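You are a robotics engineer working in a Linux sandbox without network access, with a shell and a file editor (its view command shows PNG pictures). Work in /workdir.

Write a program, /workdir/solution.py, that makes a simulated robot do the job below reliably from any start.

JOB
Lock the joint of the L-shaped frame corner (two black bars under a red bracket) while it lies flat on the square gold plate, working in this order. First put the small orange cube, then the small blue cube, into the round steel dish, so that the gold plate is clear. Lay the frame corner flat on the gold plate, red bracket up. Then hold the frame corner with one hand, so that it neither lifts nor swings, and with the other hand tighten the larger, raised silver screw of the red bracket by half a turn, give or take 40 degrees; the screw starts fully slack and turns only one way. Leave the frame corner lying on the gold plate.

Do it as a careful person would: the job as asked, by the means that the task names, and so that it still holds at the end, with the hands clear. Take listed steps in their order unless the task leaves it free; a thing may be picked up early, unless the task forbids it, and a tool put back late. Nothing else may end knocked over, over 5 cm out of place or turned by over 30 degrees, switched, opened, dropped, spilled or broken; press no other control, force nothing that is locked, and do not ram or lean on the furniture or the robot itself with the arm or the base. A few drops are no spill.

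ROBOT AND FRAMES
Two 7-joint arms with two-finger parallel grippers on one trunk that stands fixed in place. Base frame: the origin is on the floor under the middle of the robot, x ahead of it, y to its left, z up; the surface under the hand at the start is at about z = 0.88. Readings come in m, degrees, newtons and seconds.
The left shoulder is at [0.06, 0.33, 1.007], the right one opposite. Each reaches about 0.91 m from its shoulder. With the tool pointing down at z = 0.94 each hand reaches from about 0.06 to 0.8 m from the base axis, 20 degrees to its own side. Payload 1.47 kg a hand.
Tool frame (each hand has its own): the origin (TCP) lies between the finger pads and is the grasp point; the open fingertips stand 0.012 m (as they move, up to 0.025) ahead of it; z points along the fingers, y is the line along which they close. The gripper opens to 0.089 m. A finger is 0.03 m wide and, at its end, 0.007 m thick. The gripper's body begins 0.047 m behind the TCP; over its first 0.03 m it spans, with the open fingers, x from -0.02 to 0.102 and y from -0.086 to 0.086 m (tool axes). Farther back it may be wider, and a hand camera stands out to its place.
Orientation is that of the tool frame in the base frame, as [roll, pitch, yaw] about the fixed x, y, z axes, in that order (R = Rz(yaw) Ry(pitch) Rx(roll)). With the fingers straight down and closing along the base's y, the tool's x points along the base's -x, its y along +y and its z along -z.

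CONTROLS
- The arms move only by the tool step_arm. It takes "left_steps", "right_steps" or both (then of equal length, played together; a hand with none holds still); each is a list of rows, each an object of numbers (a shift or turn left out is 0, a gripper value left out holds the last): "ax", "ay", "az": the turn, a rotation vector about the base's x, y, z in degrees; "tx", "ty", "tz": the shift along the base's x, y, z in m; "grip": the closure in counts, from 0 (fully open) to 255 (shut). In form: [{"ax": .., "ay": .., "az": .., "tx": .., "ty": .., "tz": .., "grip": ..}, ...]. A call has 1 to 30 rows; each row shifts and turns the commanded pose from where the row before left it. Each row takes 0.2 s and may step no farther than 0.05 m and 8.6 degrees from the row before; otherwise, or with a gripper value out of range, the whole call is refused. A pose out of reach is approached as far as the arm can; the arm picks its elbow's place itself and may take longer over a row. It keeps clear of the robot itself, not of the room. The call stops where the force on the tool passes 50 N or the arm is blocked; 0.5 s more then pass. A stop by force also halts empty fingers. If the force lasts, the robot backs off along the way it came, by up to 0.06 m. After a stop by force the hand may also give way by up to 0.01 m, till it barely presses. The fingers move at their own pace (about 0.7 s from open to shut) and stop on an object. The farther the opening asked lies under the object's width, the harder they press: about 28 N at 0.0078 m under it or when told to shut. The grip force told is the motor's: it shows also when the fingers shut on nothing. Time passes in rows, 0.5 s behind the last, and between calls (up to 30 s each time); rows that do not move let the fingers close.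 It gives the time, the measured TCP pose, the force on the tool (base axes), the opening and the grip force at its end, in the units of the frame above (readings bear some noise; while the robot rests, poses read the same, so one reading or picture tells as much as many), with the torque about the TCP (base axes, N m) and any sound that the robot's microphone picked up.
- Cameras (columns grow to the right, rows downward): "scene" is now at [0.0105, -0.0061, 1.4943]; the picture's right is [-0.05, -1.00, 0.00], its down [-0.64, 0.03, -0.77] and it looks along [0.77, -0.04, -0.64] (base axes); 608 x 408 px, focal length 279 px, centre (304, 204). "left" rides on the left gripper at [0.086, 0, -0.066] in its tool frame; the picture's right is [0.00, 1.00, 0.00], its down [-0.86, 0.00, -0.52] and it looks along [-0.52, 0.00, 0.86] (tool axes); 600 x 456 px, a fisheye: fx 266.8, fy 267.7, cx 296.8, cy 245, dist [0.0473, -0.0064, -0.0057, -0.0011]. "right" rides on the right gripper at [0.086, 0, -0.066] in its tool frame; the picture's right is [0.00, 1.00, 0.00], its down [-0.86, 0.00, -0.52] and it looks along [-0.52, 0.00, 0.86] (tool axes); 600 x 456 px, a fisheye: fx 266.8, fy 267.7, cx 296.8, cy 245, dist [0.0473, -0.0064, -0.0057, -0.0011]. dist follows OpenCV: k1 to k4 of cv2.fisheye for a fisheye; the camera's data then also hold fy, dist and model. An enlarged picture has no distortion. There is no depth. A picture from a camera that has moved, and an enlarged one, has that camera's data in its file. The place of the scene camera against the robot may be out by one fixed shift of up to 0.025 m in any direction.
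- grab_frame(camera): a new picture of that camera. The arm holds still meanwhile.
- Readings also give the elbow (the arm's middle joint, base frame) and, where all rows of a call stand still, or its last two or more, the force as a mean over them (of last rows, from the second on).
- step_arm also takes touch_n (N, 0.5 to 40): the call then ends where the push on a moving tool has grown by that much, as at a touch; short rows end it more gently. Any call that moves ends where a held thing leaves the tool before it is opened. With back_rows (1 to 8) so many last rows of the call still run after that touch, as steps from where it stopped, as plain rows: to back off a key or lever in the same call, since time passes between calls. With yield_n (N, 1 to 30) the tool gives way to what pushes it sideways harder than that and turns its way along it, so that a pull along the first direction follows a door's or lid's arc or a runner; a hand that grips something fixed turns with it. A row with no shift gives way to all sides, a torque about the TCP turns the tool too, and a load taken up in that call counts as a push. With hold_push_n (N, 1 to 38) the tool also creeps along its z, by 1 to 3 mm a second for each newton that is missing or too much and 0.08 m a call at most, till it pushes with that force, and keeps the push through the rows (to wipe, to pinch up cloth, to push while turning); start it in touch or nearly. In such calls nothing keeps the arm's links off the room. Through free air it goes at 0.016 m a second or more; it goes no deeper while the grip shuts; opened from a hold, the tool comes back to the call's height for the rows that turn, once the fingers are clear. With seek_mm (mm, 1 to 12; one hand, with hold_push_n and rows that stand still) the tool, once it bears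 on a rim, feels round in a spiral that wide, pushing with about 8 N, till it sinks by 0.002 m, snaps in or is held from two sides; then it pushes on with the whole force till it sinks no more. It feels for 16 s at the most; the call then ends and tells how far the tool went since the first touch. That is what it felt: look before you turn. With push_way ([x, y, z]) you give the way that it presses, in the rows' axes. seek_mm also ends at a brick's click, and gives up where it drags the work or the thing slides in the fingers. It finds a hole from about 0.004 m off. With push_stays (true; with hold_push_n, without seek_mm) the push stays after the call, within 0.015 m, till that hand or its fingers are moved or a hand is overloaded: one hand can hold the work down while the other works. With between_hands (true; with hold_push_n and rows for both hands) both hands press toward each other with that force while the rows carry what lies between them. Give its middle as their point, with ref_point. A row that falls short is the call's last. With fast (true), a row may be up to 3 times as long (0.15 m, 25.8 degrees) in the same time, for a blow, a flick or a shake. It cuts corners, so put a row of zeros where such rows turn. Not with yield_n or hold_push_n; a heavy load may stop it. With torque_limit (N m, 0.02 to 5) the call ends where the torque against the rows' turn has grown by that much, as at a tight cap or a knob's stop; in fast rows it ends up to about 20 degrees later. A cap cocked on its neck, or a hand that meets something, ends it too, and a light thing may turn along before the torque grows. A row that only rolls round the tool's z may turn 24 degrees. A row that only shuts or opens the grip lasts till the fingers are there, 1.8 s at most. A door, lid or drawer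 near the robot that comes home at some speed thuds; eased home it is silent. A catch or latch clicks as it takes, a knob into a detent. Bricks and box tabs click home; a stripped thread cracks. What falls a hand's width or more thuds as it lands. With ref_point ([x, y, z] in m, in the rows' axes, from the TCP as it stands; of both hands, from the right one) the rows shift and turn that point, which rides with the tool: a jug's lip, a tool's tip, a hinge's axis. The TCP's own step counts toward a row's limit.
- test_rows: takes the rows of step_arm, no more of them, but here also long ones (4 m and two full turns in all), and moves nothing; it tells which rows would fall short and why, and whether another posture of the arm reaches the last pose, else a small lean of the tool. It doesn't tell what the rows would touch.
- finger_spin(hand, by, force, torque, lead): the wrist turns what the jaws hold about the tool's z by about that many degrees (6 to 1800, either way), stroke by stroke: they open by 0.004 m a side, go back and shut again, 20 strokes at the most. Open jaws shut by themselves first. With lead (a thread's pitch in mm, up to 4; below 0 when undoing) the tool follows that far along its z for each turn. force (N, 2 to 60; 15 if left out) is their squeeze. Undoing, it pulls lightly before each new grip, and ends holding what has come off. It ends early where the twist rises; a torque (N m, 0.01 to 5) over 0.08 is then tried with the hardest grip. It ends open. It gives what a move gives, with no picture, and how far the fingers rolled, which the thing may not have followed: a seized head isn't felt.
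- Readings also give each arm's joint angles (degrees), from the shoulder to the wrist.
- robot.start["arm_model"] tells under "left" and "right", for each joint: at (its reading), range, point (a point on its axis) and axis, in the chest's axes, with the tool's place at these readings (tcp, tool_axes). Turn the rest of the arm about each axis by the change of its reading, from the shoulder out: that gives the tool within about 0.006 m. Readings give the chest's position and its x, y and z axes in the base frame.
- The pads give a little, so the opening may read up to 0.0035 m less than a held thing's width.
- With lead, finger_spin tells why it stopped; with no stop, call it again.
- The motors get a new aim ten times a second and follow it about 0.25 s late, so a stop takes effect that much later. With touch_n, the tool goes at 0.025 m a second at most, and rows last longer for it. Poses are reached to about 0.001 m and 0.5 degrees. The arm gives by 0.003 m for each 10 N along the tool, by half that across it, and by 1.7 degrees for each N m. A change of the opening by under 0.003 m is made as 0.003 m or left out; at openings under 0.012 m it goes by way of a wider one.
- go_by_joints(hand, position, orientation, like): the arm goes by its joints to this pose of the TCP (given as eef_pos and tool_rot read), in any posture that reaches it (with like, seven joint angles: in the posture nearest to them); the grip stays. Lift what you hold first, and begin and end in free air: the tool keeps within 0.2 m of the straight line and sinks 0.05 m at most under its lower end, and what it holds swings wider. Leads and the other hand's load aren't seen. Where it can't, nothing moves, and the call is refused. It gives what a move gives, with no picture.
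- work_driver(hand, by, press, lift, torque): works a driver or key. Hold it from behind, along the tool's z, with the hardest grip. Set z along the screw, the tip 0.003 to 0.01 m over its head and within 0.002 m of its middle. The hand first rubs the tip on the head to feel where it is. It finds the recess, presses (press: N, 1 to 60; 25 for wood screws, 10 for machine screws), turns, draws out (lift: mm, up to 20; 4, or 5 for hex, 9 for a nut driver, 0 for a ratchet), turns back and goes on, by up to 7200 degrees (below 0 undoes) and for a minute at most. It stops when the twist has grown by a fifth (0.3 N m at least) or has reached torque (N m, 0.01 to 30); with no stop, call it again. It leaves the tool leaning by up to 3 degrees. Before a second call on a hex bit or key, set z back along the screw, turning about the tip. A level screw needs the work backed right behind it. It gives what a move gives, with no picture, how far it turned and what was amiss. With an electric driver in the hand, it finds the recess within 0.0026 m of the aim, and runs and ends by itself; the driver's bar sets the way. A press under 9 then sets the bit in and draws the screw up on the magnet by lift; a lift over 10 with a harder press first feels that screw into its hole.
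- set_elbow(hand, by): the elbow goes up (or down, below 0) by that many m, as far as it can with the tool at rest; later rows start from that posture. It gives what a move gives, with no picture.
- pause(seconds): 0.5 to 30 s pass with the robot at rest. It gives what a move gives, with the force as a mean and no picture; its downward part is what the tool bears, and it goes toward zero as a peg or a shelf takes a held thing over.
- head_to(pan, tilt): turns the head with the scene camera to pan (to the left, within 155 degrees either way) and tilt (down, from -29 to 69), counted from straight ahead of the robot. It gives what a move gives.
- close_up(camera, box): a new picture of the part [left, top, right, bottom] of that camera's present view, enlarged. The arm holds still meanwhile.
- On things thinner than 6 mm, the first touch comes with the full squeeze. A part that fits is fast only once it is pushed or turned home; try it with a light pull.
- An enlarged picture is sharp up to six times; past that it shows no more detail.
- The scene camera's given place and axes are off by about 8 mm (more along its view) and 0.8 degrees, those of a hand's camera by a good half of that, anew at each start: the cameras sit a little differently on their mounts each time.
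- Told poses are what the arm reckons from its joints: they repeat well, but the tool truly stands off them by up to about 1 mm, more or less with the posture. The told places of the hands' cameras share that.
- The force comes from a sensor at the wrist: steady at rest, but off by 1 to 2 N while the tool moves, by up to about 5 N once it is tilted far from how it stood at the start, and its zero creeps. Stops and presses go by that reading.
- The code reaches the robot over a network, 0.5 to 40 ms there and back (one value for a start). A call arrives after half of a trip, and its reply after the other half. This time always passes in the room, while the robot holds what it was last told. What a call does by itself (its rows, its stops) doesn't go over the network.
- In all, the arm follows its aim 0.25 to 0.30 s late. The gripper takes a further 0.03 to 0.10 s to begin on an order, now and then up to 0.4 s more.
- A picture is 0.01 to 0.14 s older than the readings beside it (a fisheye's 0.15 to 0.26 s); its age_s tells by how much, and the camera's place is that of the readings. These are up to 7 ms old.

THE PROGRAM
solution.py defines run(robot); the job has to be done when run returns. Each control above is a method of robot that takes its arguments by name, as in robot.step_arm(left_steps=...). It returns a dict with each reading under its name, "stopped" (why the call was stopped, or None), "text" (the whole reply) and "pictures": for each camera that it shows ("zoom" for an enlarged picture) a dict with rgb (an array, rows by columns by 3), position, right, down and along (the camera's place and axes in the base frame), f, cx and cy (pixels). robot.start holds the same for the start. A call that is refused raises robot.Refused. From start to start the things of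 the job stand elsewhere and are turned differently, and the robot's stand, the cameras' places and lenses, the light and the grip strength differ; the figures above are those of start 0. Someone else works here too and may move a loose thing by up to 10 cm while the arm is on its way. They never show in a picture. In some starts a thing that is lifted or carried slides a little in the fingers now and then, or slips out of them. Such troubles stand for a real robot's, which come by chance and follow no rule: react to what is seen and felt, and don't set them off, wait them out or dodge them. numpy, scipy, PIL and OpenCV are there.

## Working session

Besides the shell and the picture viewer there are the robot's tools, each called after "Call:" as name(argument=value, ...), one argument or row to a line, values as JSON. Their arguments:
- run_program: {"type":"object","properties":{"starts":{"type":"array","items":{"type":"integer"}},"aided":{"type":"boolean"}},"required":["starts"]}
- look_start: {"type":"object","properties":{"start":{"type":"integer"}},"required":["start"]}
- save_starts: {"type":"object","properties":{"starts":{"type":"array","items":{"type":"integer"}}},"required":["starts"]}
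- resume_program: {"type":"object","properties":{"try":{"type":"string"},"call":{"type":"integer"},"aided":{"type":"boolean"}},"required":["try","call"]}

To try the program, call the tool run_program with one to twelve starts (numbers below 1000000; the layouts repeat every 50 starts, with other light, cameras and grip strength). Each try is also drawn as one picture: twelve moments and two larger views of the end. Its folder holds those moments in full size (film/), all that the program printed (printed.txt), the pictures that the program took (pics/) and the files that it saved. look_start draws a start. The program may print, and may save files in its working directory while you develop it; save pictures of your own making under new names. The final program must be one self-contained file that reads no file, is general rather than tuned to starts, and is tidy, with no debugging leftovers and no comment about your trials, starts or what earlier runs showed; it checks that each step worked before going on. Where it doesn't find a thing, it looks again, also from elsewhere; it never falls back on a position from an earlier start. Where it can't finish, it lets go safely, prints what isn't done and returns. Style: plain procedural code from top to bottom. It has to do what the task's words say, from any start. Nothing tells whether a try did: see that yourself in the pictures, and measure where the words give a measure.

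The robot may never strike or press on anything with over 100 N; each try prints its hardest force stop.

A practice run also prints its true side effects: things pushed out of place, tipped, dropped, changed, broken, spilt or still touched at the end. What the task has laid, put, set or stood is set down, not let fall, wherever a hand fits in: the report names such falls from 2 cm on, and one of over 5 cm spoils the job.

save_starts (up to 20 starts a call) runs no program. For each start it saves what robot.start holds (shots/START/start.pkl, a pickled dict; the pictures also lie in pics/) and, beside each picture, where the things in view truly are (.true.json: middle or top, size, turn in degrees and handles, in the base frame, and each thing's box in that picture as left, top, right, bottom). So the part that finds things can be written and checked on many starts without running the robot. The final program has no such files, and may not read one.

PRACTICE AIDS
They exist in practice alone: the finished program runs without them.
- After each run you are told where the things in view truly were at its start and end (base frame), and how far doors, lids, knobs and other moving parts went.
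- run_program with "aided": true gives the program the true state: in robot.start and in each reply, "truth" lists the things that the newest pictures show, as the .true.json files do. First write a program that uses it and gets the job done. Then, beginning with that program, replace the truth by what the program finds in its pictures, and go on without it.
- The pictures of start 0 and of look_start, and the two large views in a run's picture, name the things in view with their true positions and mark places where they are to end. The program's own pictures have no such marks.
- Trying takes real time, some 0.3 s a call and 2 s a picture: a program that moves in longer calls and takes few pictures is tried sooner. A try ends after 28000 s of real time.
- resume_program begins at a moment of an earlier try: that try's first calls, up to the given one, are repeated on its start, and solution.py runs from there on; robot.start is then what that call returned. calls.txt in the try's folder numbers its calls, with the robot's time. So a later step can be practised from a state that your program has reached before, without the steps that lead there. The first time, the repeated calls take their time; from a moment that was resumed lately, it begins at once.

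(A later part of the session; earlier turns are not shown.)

Call:
run_program(
  starts=[30,31,32,33,34,35,36,37,38,39],
)

```text
start 30: the program ran to its end; ended at 335 s after 220 calls; force stops 0; side effects: none; picture: runs/065_start30/film.png
truly, at the start (base frame, m): orange test cube middle [0.47, 0.07, 0.891], turned -90.0 degrees; steel parts dish middle [0.653, 0.134, 0.901], turned -62.0 degrees; blue test cube middle [0.43, 0.13, 0.891], turned -90.0 degrees; frame corner middle [0.421, -0.1, 0.889], turned 91.0 degrees; gold build plate top [0.45, 0.1, 0.881], turned -90.0 degrees; spares case latch middle [0.606, -0.23, 0.965], slid to 0.0 (shut 0.0, open 0.026); spares case lid middle [0.666, -0.273, 0.977], turned to -0.0 degrees (shut 0.0, open 96.0); gold build plate middle [0.45, 0.1, 0.881], turned -90.0 degrees; spares case middle [0.664, -0.271, 0.924], turned -125.0 degrees
truly, at the end (base frame, m): orange test cube middle [0.679, 0.124, 0.904], turned -108.0 degrees; steel parts dish middle [0.653, 0.134, 0.901], turned -62.0 degrees; blue test cube middle [0.63, 0.14, 0.904], turned -108.0 degrees; frame corner middle [0.449, 0.099, 0.891], turned -180.0 degrees; gold build plate top [0.45, 0.1, 0.881], turned -90.0 degrees; frame corner screw middle [0.471, 0.13, 0.903], turned to 181.3 degrees (shut 0.0, open 1440.0); glass wash jar middle [0.59, 0.52, 0.925], turned -90.0 degrees; spares case latch middle [0.606, -0.23, 0.965], slid to 0.0 (shut 0.0, open 0.026); gold build plate middle [0.45, 0.1, 0.881], turned -90.0 degrees; spares case lid middle [0.666, -0.273, 0.977], turned to -0.0 degrees (shut 0.0, open 96.0)
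truly, parts that move: spares case latch slides from 0 (shut) to 26 (open) mm: 0 at the start, 0 to 0 on the way, 0 at the end; spares case lid turns from 0 (shut) to 96 (open) degrees: -0 at the start, -0 to -0 on the way, -0 at the end; frame corner screw turns from 0 (shut) to 1440 (open) degrees: -0 at the start, -0 to 181.3 on the way, 181.3 at the end; filament dryer dial turns from 0 (shut) to 180 (open) degrees: 0 at the start, 0 to 0 on the way, 0 at the end
The fingers did not get hold of the orange cube.
Done: the screw is tightened by 182 degrees.

start 31: the program ran to its end; ended at 305 s after 204 calls; force stops 0; side effects: none; picture: runs/065_start31/film.png
truly, at the start (base frame, m): orange test cube middle [0.47, 0.07, 0.891], turned -90.0 degrees; steel parts dish middle [0.636, 0.14, 0.901], turned -166.0 degrees; blue test cube middle [0.43, 0.13, 0.891], turned -90.0 degrees; frame corner middle [0.523, -0.043, 0.889], turned 165.0 degrees; gold build plate top [0.45, 0.1, 0.881], turned -90.0 degrees; frame corner screw middle [0.552, -0.019, 0.902], turned to -0.0 degrees (shut 0.0, open 1440.0); gold build plate middle [0.45, 0.1, 0.881], turned -90.0 degrees; spares case latch middle [0.606, -0.23, 0.965], slid to 0.0 (shut 0.0, open 0.026); spares case lid middle [0.666, -0.273, 0.977], turned to -0.0 degrees (shut 0.0, open 96.0); glass wash jar middle [0.59, 0.52, 0.925], turned -90.0 degrees; spares case middle [0.664, -0.271, 0.924], turned -125.0 degrees
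truly, at the end (base frame, m): orange test cube middle [0.66, 0.131, 0.904], turned -108.0 degrees; steel parts dish middle [0.636, 0.14, 0.901], turned -166.0 degrees; blue test cube middle [0.613, 0.147, 0.904], turned -108.0 degrees; frame corner middle [0.453, 0.096, 0.891], turned -179.0 degrees; gold build plate top [0.45, 0.1, 0.881], turned -90.0 degrees; frame corner screw middle [0.475, 0.127, 0.903], turned to 177.9 degrees (shut 0.0, open 1440.0); glass wash jar middle [0.59, 0.52, 0.925], turned -90.0 degrees; spares case latch middle [0.606, -0.23, 0.965], slid to 0.0 (shut 0.0, open 0.026); gold build plate middle [0.45, 0.1, 0.881], turned -90.0 degrees; spares case lid middle [0.666, -0.273, 0.977], turned to -0.0 degrees (shut 0.0, open 96.0)
truly, parts that move: frame corner screw turns from 0 (shut) to 1440 (open) degrees: -0 at the start, -0 to 177.9 on the way, 177.9 at the end; spares case latch slides from 0 (shut) to 26 (open) mm: 0 at the start, 0 to 0 on the way, 0 at the end; spares case lid turns from 0 (shut) to 96 (open) degrees: -0 at the start, -0 to -0 on the way, -0 at the end; filament dryer dial turns from 0 (shut) to 180 (open) degrees: 0 at the start, 0 to 0 on the way, 0 at the end; filament dryer lid turns from 0 (shut) to 105 (open) degrees: -0 at the start, -0 to -0 on the way, -0 at the end
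Done: the screw is tightened by 180 degrees.

start 32: the program ran to its end; ended at 383 s after 242 calls; force stops 0; side effects: none; picture: runs/065_start32/film.png
truly, at the start (base frame, m): orange test cube middle [0.52, 0.02, 0.891], turned -90.0 degrees; steel parts dish middle [0.678, 0.079, 0.901], turned -19.0 degrees; blue test cube middle [0.48, 0.08, 0.891], turned -90.0 degrees; frame corner middle [0.402, -0.285, 0.889], turned -1.0 degrees; gold build plate top [0.5, 0.05, 0.881], turned -90.0 degrees; frame corner screw middle [0.379, -0.316, 0.902], turned to 0.0 degrees (shut 0.0, open 1440.0); gold build plate middle [0.5, 0.05, 0.881], turned -90.0 degrees; spares case latch middle [0.656, -0.28, 0.965], slid to 0.0 (shut 0.0, open 0.026); spares case lid middle [0.716, -0.323, 0.977], turned to -0.0 degrees (shut 0.0, open 96.0)
truly, at the end (base frame, m): orange test cube middle [0.704, 0.069, 0.904], turned -112.0 degrees; steel parts dish middle [0.678, 0.079, 0.901], turned -19.0 degrees; blue test cube middle [0.657, 0.089, 0.904], turned -112.0 degrees; frame corner middle [0.5, 0.052, 0.891], turned -180.0 degrees; gold build plate top [0.501, 0.05, 0.881], turned -90.0 degrees; frame corner screw middle [0.522, 0.083, 0.903], turned to 170.5 degrees (shut 0.0, open 1440.0); spares case latch middle [0.656, -0.28, 0.965], slid to 0.0 (shut 0.0, open 0.026); glass wash jar middle [0.64, 0.47, 0.925], turned -90.0 degrees
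truly, parts that move: frame corner screw turns from 0 (shut) to 1440 (open) degrees: 0 at the start, 0 to 170.5 on the way, 170.5 at the end; spares case latch slides from 0 (shut) to 26 (open) mm: 0 at the start, 0 to 0 on the way, 0 at the end; spares case lid turns from 0 (shut) to 96 (open) degrees: -0 at the start, -0 to -0 on the way, -0 at the end; filament dryer dial turns from 0 (shut) to 180 (open) degrees: 0 at the start, 0 to 0 on the way, 0 at the end; filament dryer lid turns from 0 (shut) to 105 (open) degrees: -0 at the start, -0 to -0 on the way, -0 at the end
The blue cube has slipped.
The blue cube has slipped.
The frame corner has slipped.
Done: the screw is tightened by 171 degrees.

start 33: the program ran to its end; ended at 317 s after 208 calls; force stops 0; side effects: none; picture: runs/065_start33/film.png
truly, at the start (base frame, m): orange test cube middle [0.52, -0.03, 0.891], turned -90.0 degrees; steel parts dish middle [0.689, -0.062, 0.901], turned -160.0 degrees; blue test cube middle [0.48, 0.03, 0.891], turned -90.0 degrees; frame corner middle [0.496, -0.262, 0.889], turned -93.0 degrees; gold build plate top [0.5, 0.0, 0.881], turned -90.0 degrees; gold build plate middle [0.5, 0.0, 0.881], turned -90.0 degrees; spares case latch middle [0.656, -0.33, 0.965], slid to 0.0 (shut 0.0, open 0.026)
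truly, at the end (base frame, m): orange test cube middle [0.714, -0.051, 0.904], turned -67.0 degrees; steel parts dish middle [0.689, -0.062, 0.901], turned -160.0 degrees; blue test cube middle [0.666, -0.07, 0.904], turned -67.0 degrees; frame corner middle [0.501, 0.002, 0.891], turned -180.0 degrees; gold build plate top [0.5, -0.001, 0.881], turned -90.0 degrees; frame corner screw middle [0.523, 0.034, 0.903], turned to 186.0 degrees (shut 0.0, open 1440.0); spares case latch middle [0.656, -0.33, 0.965], slid to 0.0 (shut 0.0, open 0.026); glass wash jar middle [0.64, 0.42, 0.925], turned -90.0 degrees
truly, parts that move: spares case latch slides from 0 (shut) to 26 (open) mm: 0 at the start, 0 to 0 on the way, 0 at the end; spares case lid turns from 0 (shut) to 96 (open) degrees: -0 at the start, -0 to -0 on the way, -0 at the end; frame corner screw turns from 0 (shut) to 1440 (open) degrees: -0 at the start, -0 to 186 on the way, 186 at the end; filament dryer dial turns from 0 (shut) to 180 (open) degrees: 0 at the start, 0 to 0 on the way, 0 at the end
Done: the screw is tightened by 186 degrees.

start 34: the program ran to its end; ended at 350 s after 226 calls; force stops 0; side effects: none; picture: runs/065_start34/film.png
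truly, at the start (base frame, m): orange test cube middle [0.47, 0.07, 0.891], turned -90.0 degrees; steel parts dish middle [0.659, 0.117, 0.901], turned 20.0 degrees; blue test cube middle [0.43, 0.13, 0.891], turned -90.0 degrees; frame corner middle [0.391, -0.278, 0.889], turned 149.0 degrees; gold build plate top [0.45, 0.1, 0.881], turned -90.0 degrees; frame corner screw middle [0.426, -0.262, 0.902], turned to 0.0 degrees (shut 0.0, open 1440.0); gold build plate middle [0.45, 0.1, 0.881], turned -90.0 degrees; spares case latch middle [0.606, -0.23, 0.965], slid to 0.0 (shut 0.0, open 0.026); spares case lid middle [0.666, -0.273, 0.977], turned to -0.0 degrees (shut 0.0, open 96.0); spares case middle [0.664, -0.271, 0.924], turned -125.0 degrees
truly, at the end (base frame, m): orange test cube middle [0.683, 0.108, 0.904], turned -110.0 degrees; steel parts dish middle [0.659, 0.117, 0.901], turned 20.0 degrees; blue test cube middle [0.636, 0.125, 0.904], turned -110.0 degrees; frame corner middle [0.451, 0.098, 0.891], turned 179.0 degrees; gold build plate top [0.45, 0.1, 0.881], turned -90.0 degrees; frame corner screw middle [0.473, 0.129, 0.903], turned to 183.7 degrees (shut 0.0, open 1440.0); glass wash jar middle [0.59, 0.52, 0.925], turned -90.0 degrees; spares case latch middle [0.606, -0.23, 0.965], slid to 0.0 (shut 0.0, open 0.026); gold build plate middle [0.45, 0.1, 0.881], turned -90.0 degrees; spares case lid middle [0.666, -0.273, 0.977], turned to -0.0 degrees (shut 0.0, open 96.0)
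truly, parts that move: frame corner screw turns from 0 (shut) to 1440 (open) degrees: 0 at the start, 0 to 183.7 on the way, 183.7 at the end; spares case latch slides from 0 (shut) to 26 (open) mm: 0 at the start, 0 to 0 on the way, 0 at the end; spares case lid turns from 0 (shut) to 96 (open) degrees: -0 at the start, -0 to -0 on the way, -0 at the end; filament dryer dial turns from 0 (shut) to 180 (open) degrees: 0 at the start, 0 to 0 on the way, 0 at the end; printer door turns from 0 (shut) to 100 (open) degrees: 57.1 at the start, 57.1 to 57.1 on the way, 57.1 at the end
The fingers did not get hold of the frame corner.
Done: the screw is tightened by 184 degrees.

start 35: the program ran to its end; ended at 310 s after 207 calls; force stops 0; side effects: none; picture: runs/065_start35/film.png
truly, at the start (base frame, m): orange test cube middle [0.42, 0.02, 0.891], turned -90.0 degrees; steel parts dish middle [0.638, 0.121, 0.901], turned 75.0 degrees; blue test cube middle [0.38, 0.08, 0.891], turned -90.0 degrees; frame corner middle [0.423, -0.231, 0.889], turned -103.0 degrees; gold build plate top [0.4, 0.05, 0.881], turned -90.0 degrees; frame corner screw middle [0.398, -0.203, 0.902], turned to -0.0 degrees (shut 0.0, open 1440.0); gold build plate middle [0.4, 0.05, 0.881], turned -90.0 degrees; spares case latch middle [0.556, -0.28, 0.965], slid to 0.0 (shut 0.0, open 0.026); spares case lid middle [0.616, -0.323, 0.977], turned to -0.0 degrees (shut 0.0, open 96.0); spares case middle [0.614, -0.321, 0.924], turned -125.0 degrees
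truly, at the end (base frame, m): orange test cube middle [0.663, 0.112, 0.904], turned -110.0 degrees; steel parts dish middle [0.638, 0.121, 0.901], turned 75.0 degrees; blue test cube middle [0.616, 0.13, 0.904], turned -110.0 degrees; frame corner middle [0.401, 0.052, 0.891], turned 179.0 degrees; gold build plate top [0.4, 0.05, 0.881], turned -90.0 degrees; frame corner screw middle [0.424, 0.083, 0.903], turned to 176.0 degrees (shut 0.0, open 1440.0); spares case latch middle [0.556, -0.28, 0.965], slid to 0.0 (shut 0.0, open 0.026); glass wash jar middle [0.54, 0.47, 0.925], turned -90.0 degrees; spares case lid middle [0.616, -0.323, 0.977], turned to -0.0 degrees (shut 0.0, open 96.0); spares case middle [0.614, -0.321, 0.924], turned -125.0 degrees; wire brush middle [0.54, 0.69, 0.9], turned -87.0 degrees
truly, parts that move: frame corner screw turns from 0 (shut) to 1440 (open) degrees: -0 at the start, -0 to 176 on the way, 176 at the end; spares case latch slides from 0 (shut) to 26 (open) mm: 0 at the start, 0 to 0 on the way, 0 at the end; spares case lid turns from 0 (shut) to 96 (open) degrees: -0 at the start, -0 to -0 on the way, -0 at the end; filament dryer dial turns from 0 (shut) to 180 (open) degrees: 0 at the start, 0 to 0 on the way, 0 at the end; filament dryer lid turns from 0 (shut) to 105 (open) degrees: -0 at the start, -0 to -0 on the way, -0 at the end; printer door turns from 0 (shut) to 100 (open) degrees: 57.1 at the start, 57.1 to 57.1 on the way, 57.1 at the end
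Done: the screw is tightened by 176 degrees.

start 36: the program ran to its end; ended at 358 s after 242 calls; force stops 0; side effects: none; picture: runs/065_start36/film.png
truly, at the start (base frame, m): orange test cube middle [0.52, 0.02, 0.891], turned -90.0 degrees; steel parts dish middle [0.707, 0.07, 0.901], turned -21.0 degrees; blue test cube middle [0.48, 0.08, 0.891], turned -90.0 degrees; frame corner middle [0.395, -0.119, 0.889], turned 88.0 degrees; gold build plate top [0.5, 0.05, 0.881], turned -90.0 degrees; frame corner screw middle [0.425, -0.142, 0.902], turned to -0.0 degrees (shut 0.0, open 1440.0); gold build plate middle [0.5, 0.05, 0.881], turned -90.0 degrees; spares case latch middle [0.656, -0.28, 0.965], slid to 0.0 (shut 0.0, open 0.026)
truly, at the end (base frame, m): orange test cube middle [0.729, 0.06, 0.904], turned -112.0 degrees; steel parts dish middle [0.707, 0.07, 0.901], turned -21.0 degrees; blue test cube middle [0.686, 0.077, 0.904], turned -112.0 degrees; frame corner middle [0.499, 0.046, 0.891], turned 179.0 degrees; gold build plate top [0.5, 0.049, 0.881], turned -90.0 degrees; frame corner screw middle [0.521, 0.077, 0.903], turned to 195.7 degrees (shut 0.0, open 1440.0); glass wash jar middle [0.64, 0.47, 0.925], turned -90.0 degrees; spares case latch middle [0.656, -0.28, 0.965], slid to 0.0 (shut 0.0, open 0.026)
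truly, parts that move: frame corner screw turns from 0 (shut) to 1440 (open) degrees: -0 at the start, -0 to 195.7 on the way, 195.7 at the end; spares case latch slides from 0 (shut) to 26 (open) mm: 0 at the start, 0 to 0 on the way, 0 at the end; spares case lid turns from 0 (shut) to 96 (open) degrees: -0 at the start, -0 to -0 on the way, -0 at the end; filament dryer dial turns from 0 (shut) to 180 (open) degrees: 0 at the start, 0 to 0 on the way, 0 at the end
The fingers did not get hold of the blue cube.
Done: the screw is tightened by 196 degrees.

start 37: the program ran to its end; ended at 330 s after 220 calls; force stops 0; side effects: none; picture: runs/065_start37/film.png
truly, at the start (base frame, m): orange test cube middle [0.52, 0.07, 0.891], turned -90.0 degrees; steel parts dish middle [0.676, 0.15, 0.901], turned 19.0 degrees; blue test cube middle [0.48, 0.13, 0.891], turned -90.0 degrees; frame corner middle [0.431, -0.201, 0.889], turned 49.0 degrees; gold build plate top [0.5, 0.1, 0.881], turned -90.0 degrees; frame corner screw middle [0.441, -0.239, 0.902], turned to -0.0 degrees (shut 0.0, open 1440.0); spares case latch middle [0.656, -0.23, 0.965], slid to 0.0 (shut 0.0, open 0.026); gold build plate middle [0.5, 0.1, 0.881], turned -90.0 degrees; spares case lid middle [0.716, -0.273, 0.977], turned to -0.0 degrees (shut 0.0, open 96.0); spares case middle [0.714, -0.271, 0.924], turned -125.0 degrees
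truly, at the end (base frame, m): orange test cube middle [0.697, 0.143, 0.904], turned -16.0 degrees; steel parts dish middle [0.676, 0.15, 0.901], turned 19.0 degrees; blue test cube middle [0.653, 0.156, 0.904], turned -106.0 degrees; frame corner middle [0.502, 0.099, 0.891], turned 180.0 degrees; gold build plate top [0.5, 0.1, 0.881], turned -90.0 degrees; frame corner screw middle [0.524, 0.13, 0.903], turned to 187.2 degrees (shut 0.0, open 1440.0); glass wash jar middle [0.64, 0.52, 0.925], turned -90.0 degrees
truly, parts that move: frame corner screw turns from 0 (shut) to 1440 (open) degrees: -0 at the start, -0 to 187.2 on the way, 187.2 at the end; spares case latch slides from 0 (shut) to 26 (open) mm: 0 at the start, 0 to 0 on the way, 0 at the end; spares case lid turns from 0 (shut) to 96 (open) degrees: -0 at the start, -0 to -0 on the way, -0 at the end; filament dryer dial turns from 0 (shut) to 180 (open) degrees: 0 at the start, 0 to 0 on the way, 0 at the end; filament dryer lid turns from 0 (shut) to 105 (open) degrees: -0 at the start, -0 to -0 on the way, -0 at the end; printer door turns from 0 (shut) to 100 (open) degrees: 57.1 at the start, 57.1 to 57.1 on the way, 57.1 at the end
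Done: the screw is tightened by 187 degrees.

start 38: the program ran to its end; ended at 295 s after 195 calls; force stops 0; side effects: none; picture: runs/065_start38/film.png
truly, at the start (base frame, m): orange test cube middle [0.47, 0.02, 0.891], turned -90.0 degrees; steel parts dish middle [0.618, 0.084, 0.901], turned -22.0 degrees; blue test cube middle [0.43, 0.08, 0.891], turned -90.0 degrees; frame corner middle [0.359, -0.264, 0.889], turned 152.0 degrees; gold build plate top [0.45, 0.05, 0.881], turned -90.0 degrees; frame corner screw middle [0.393, -0.246, 0.902], turned to 0.0 degrees (shut 0.0, open 1440.0); spares case latch middle [0.606, -0.28, 0.965], slid to 0.0 (shut 0.0, open 0.026); gold build plate middle [0.45, 0.05, 0.881], turned -90.0 degrees; spares case lid middle [0.666, -0.323, 0.977], turned to -0.0 degrees (shut 0.0, open 96.0); spares case middle [0.664, -0.321, 0.924], turned -125.0 degrees
truly, at the end (base frame, m): orange test cube middle [0.641, 0.075, 0.904], turned -113.0 degrees; steel parts dish middle [0.618, 0.084, 0.901], turned -22.0 degrees; blue test cube middle [0.596, 0.094, 0.904], turned -114.0 degrees; frame corner middle [0.451, 0.052, 0.891], turned 180.0 degrees; gold build plate top [0.45, 0.05, 0.881], turned -90.0 degrees; frame corner screw middle [0.473, 0.083, 0.903], turned to 181.4 degrees (shut 0.0, open 1440.0); spares case latch middle [0.606, -0.28, 0.965], slid to 0.0 (shut 0.0, open 0.026); glass wash jar middle [0.59, 0.47, 0.925], turned -90.0 degrees; spares case lid middle [0.666, -0.323, 0.977], turned to -0.0 degrees (shut 0.0, open 96.0)
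truly, parts that move: frame corner screw turns from 0 (shut) to 1440 (open) degrees: 0 at the start, 0 to 181.4 on the way, 181.4 at the end; spares case latch slides from 0 (shut) to 26 (open) mm: 0 at the start, 0 to 0 on the way, 0 at the end; spares case lid turns from 0 (shut) to 96 (open) degrees: -0 at the start, -0 to -0 on the way, -0 at the end; filament dryer dial turns from 0 (shut) to 180 (open) degrees: 0 at the start, 0 to 0 on the way, 0 at the end
Done: the screw is tightened by 181 degrees.

start 39: the program ran to its end; ended at 322 s after 225 calls; force stops 0; side effects: none; picture: runs/065_start39/film.png
truly, at the start (base frame, m): orange test cube middle [0.42, 0.02, 0.891], turned -90.0 degrees; steel parts dish middle [0.595, 0.12, 0.901], turned -44.0 degrees; blue test cube middle [0.38, 0.08, 0.891], turned -90.0 degrees; frame corner middle [0.274, -0.085, 0.889], turned 179.0 degrees; gold build plate top [0.4, 0.05, 0.881], turned -90.0 degrees; frame corner screw middle [0.297, -0.054, 0.902], turned to 0.0 degrees (shut 0.0, open 1440.0); spares case latch middle [0.556, -0.28, 0.965], slid to 0.0 (shut 0.0, open 0.026); gold build plate middle [0.4, 0.05, 0.881], turned -90.0 degrees; spares case lid middle [0.616, -0.323, 0.977], turned to -0.0 degrees (shut 0.0, open 96.0); spares case middle [0.614, -0.321, 0.924], turned -125.0 degrees
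truly, at the end (base frame, m): orange test cube middle [0.62, 0.11, 0.904], turned -112.0 degrees; steel parts dish middle [0.595, 0.12, 0.901], turned -44.0 degrees; blue test cube middle [0.572, 0.129, 0.904], turned -112.0 degrees; frame corner middle [0.4, 0.049, 0.891], turned -180.0 degrees; gold build plate top [0.4, 0.05, 0.881], turned -90.0 degrees; frame corner screw middle [0.422, 0.08, 0.903], turned to 188.9 degrees (shut 0.0, open 1440.0); spares case latch middle [0.556, -0.28, 0.965], slid to 0.0 (shut 0.0, open 0.026); glass wash jar middle [0.54, 0.47, 0.925], turned -90.0 degrees; spares case lid middle [0.616, -0.323, 0.977], turned to -0.0 degrees (shut 0.0, open 96.0); spares case middle [0.614, -0.321, 0.924], turned -125.0 degrees; wire brush middle [0.54, 0.69, 0.9], turned -87.0 degrees
truly, parts that move: frame corner screw turns from 0 (shut) to 1440 (open) degrees: 0 at the start, 0 to 188.9 on the way, 188.9 at the end; spares case latch slides from 0 (shut) to 26 (open) mm: 0 at the start, 0 to 0 on the way, 0 at the end; spares case lid turns from 0 (shut) to 96 (open) degrees: -0 at the start, -0 to -0 on the way, -0 at the end; filament dryer dial turns from 0 (shut) to 180 (open) degrees: 0 at the start, 0 to 0 on the way, 0 at the end; filament dryer lid turns from 0 (shut) to 105 (open) degrees: -0 at the start, -0 to -0 on the way, -0 at the end
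Done: the screw is tightened by 189 degrees.
```

```bash
cd /workdir && for s in 30 34 36; do echo $s $(ls runs/065_start$s/pics/*.png | xargs -n1 basename | sed 's/.png//;s/_left/L/;s/_right/R/;s/_zoom/Z/;s/_scene/S/' | tr '\n' ' '); done
```

```text
30 000L 000R 000S 007S 011L 014L 018L 022L 025L 030R 034R 038R 042R 045R 050L 054L 056L 060L 070L 074L 077L 079L 083L 091L 100L 103L 107L 110L 112L 116L 124L 132L 135L 139L 144R 147R 166L 169L 173L 184Z 188Z 191Z 196Z 203Z 209Z 215Z 222Z 228Z 238L 241L 244L 248L 251L 254L
34 000L 000R 000S 007S 011L 014L 018L 022L 025L 031R 034R 038R 042R 045R 050L 054L 056L 060L 069L 077L 081L 084L 088L 090L 093L 101L 110L 113L 117L 122R 125R 136L 141R 144R 147R 166L 169L 173L 184Z 188Z 191Z 196Z 203Z 209Z 215Z 222Z 228Z 234Z 244L 248L 251L 254L 257L 260L
36 000L 000R 000S 007S 011L 014L 018L 022L 025L 030R 034R 038R 042R 045R 051L 054L 056L 060L 069L 077L 081L 084L 088L 090L 093L 104L 107L 111L 113L 116L 124L 132L 135L 139L 144R 147R 166L 169L 173L 184Z 187Z 191Z 196Z 202Z 209Z 215Z 222Z 228Z 234Z 243Z 252Z 261L 265L 268L 271L 274L 277L
```

```bash
cd /workdir && python3 - <<'EOF'
from PIL import Image, ImageDraw
rows = {30: '056_left 060_left 070_left 077_left 083_left', 34: '122_right 125_right 136_right 141_right 144_right', 36: '090_left 093_left 104_left 107_left 116_left'}
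W, H = 300, 228
im = Image.new('RGB', (W * 5, H * 3))
for r, (s, names) in enumerate(rows.items()):
    for c, n in enumerate(names.split()):
        t = Image.open(f'runs/065_start{s}/pics/{n}.png').convert('RGB').resize((W, H)); ImageDraw.Draw(t).text((3, 3), f'{s} {n}', fill='yellow'); im.paste(t, (W * c, H * r))
im.save('vmiss.png')
EOF
```

```text
Traceback (most recent call last):
  File "<stdin>", line 7, in <module>
FileNotFoundError: [Errno 2] No such file or directory: 'runs/065_start34/pics/136_right.png'
```

View /workdir/vmiss.png

```text
The path /workdir/vmiss.png does not exist. Please provide a valid path.
```

```bash
cd /workdir && python3 - <<'EOF'
from PIL import Image, ImageDraw
rows = {30: '056_left 060_left 070_left 077_left 083_left', 34: '122_right 125_right 136_left 141_right 144_right', 36: '090_left 093_left 104_left 107_left 116_left'}
W, H = 300, 228
im = Image.new('RGB', (W * 5, H * 3))
for r, (s, names) in enumerate(rows.items()):
    for c, n in enumerate(names.split()):
        t = Image.open(f'runs/065_start{s}/pics/{n}.png').convert('RGB').resize((W, H)); ImageDraw.Draw(t).text((3, 3), f'{s} {n}', fill='yellow'); im.paste(t, (W * c, H * r))
im.save('vmiss.png')
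EOF
```

```text
(no output)
```

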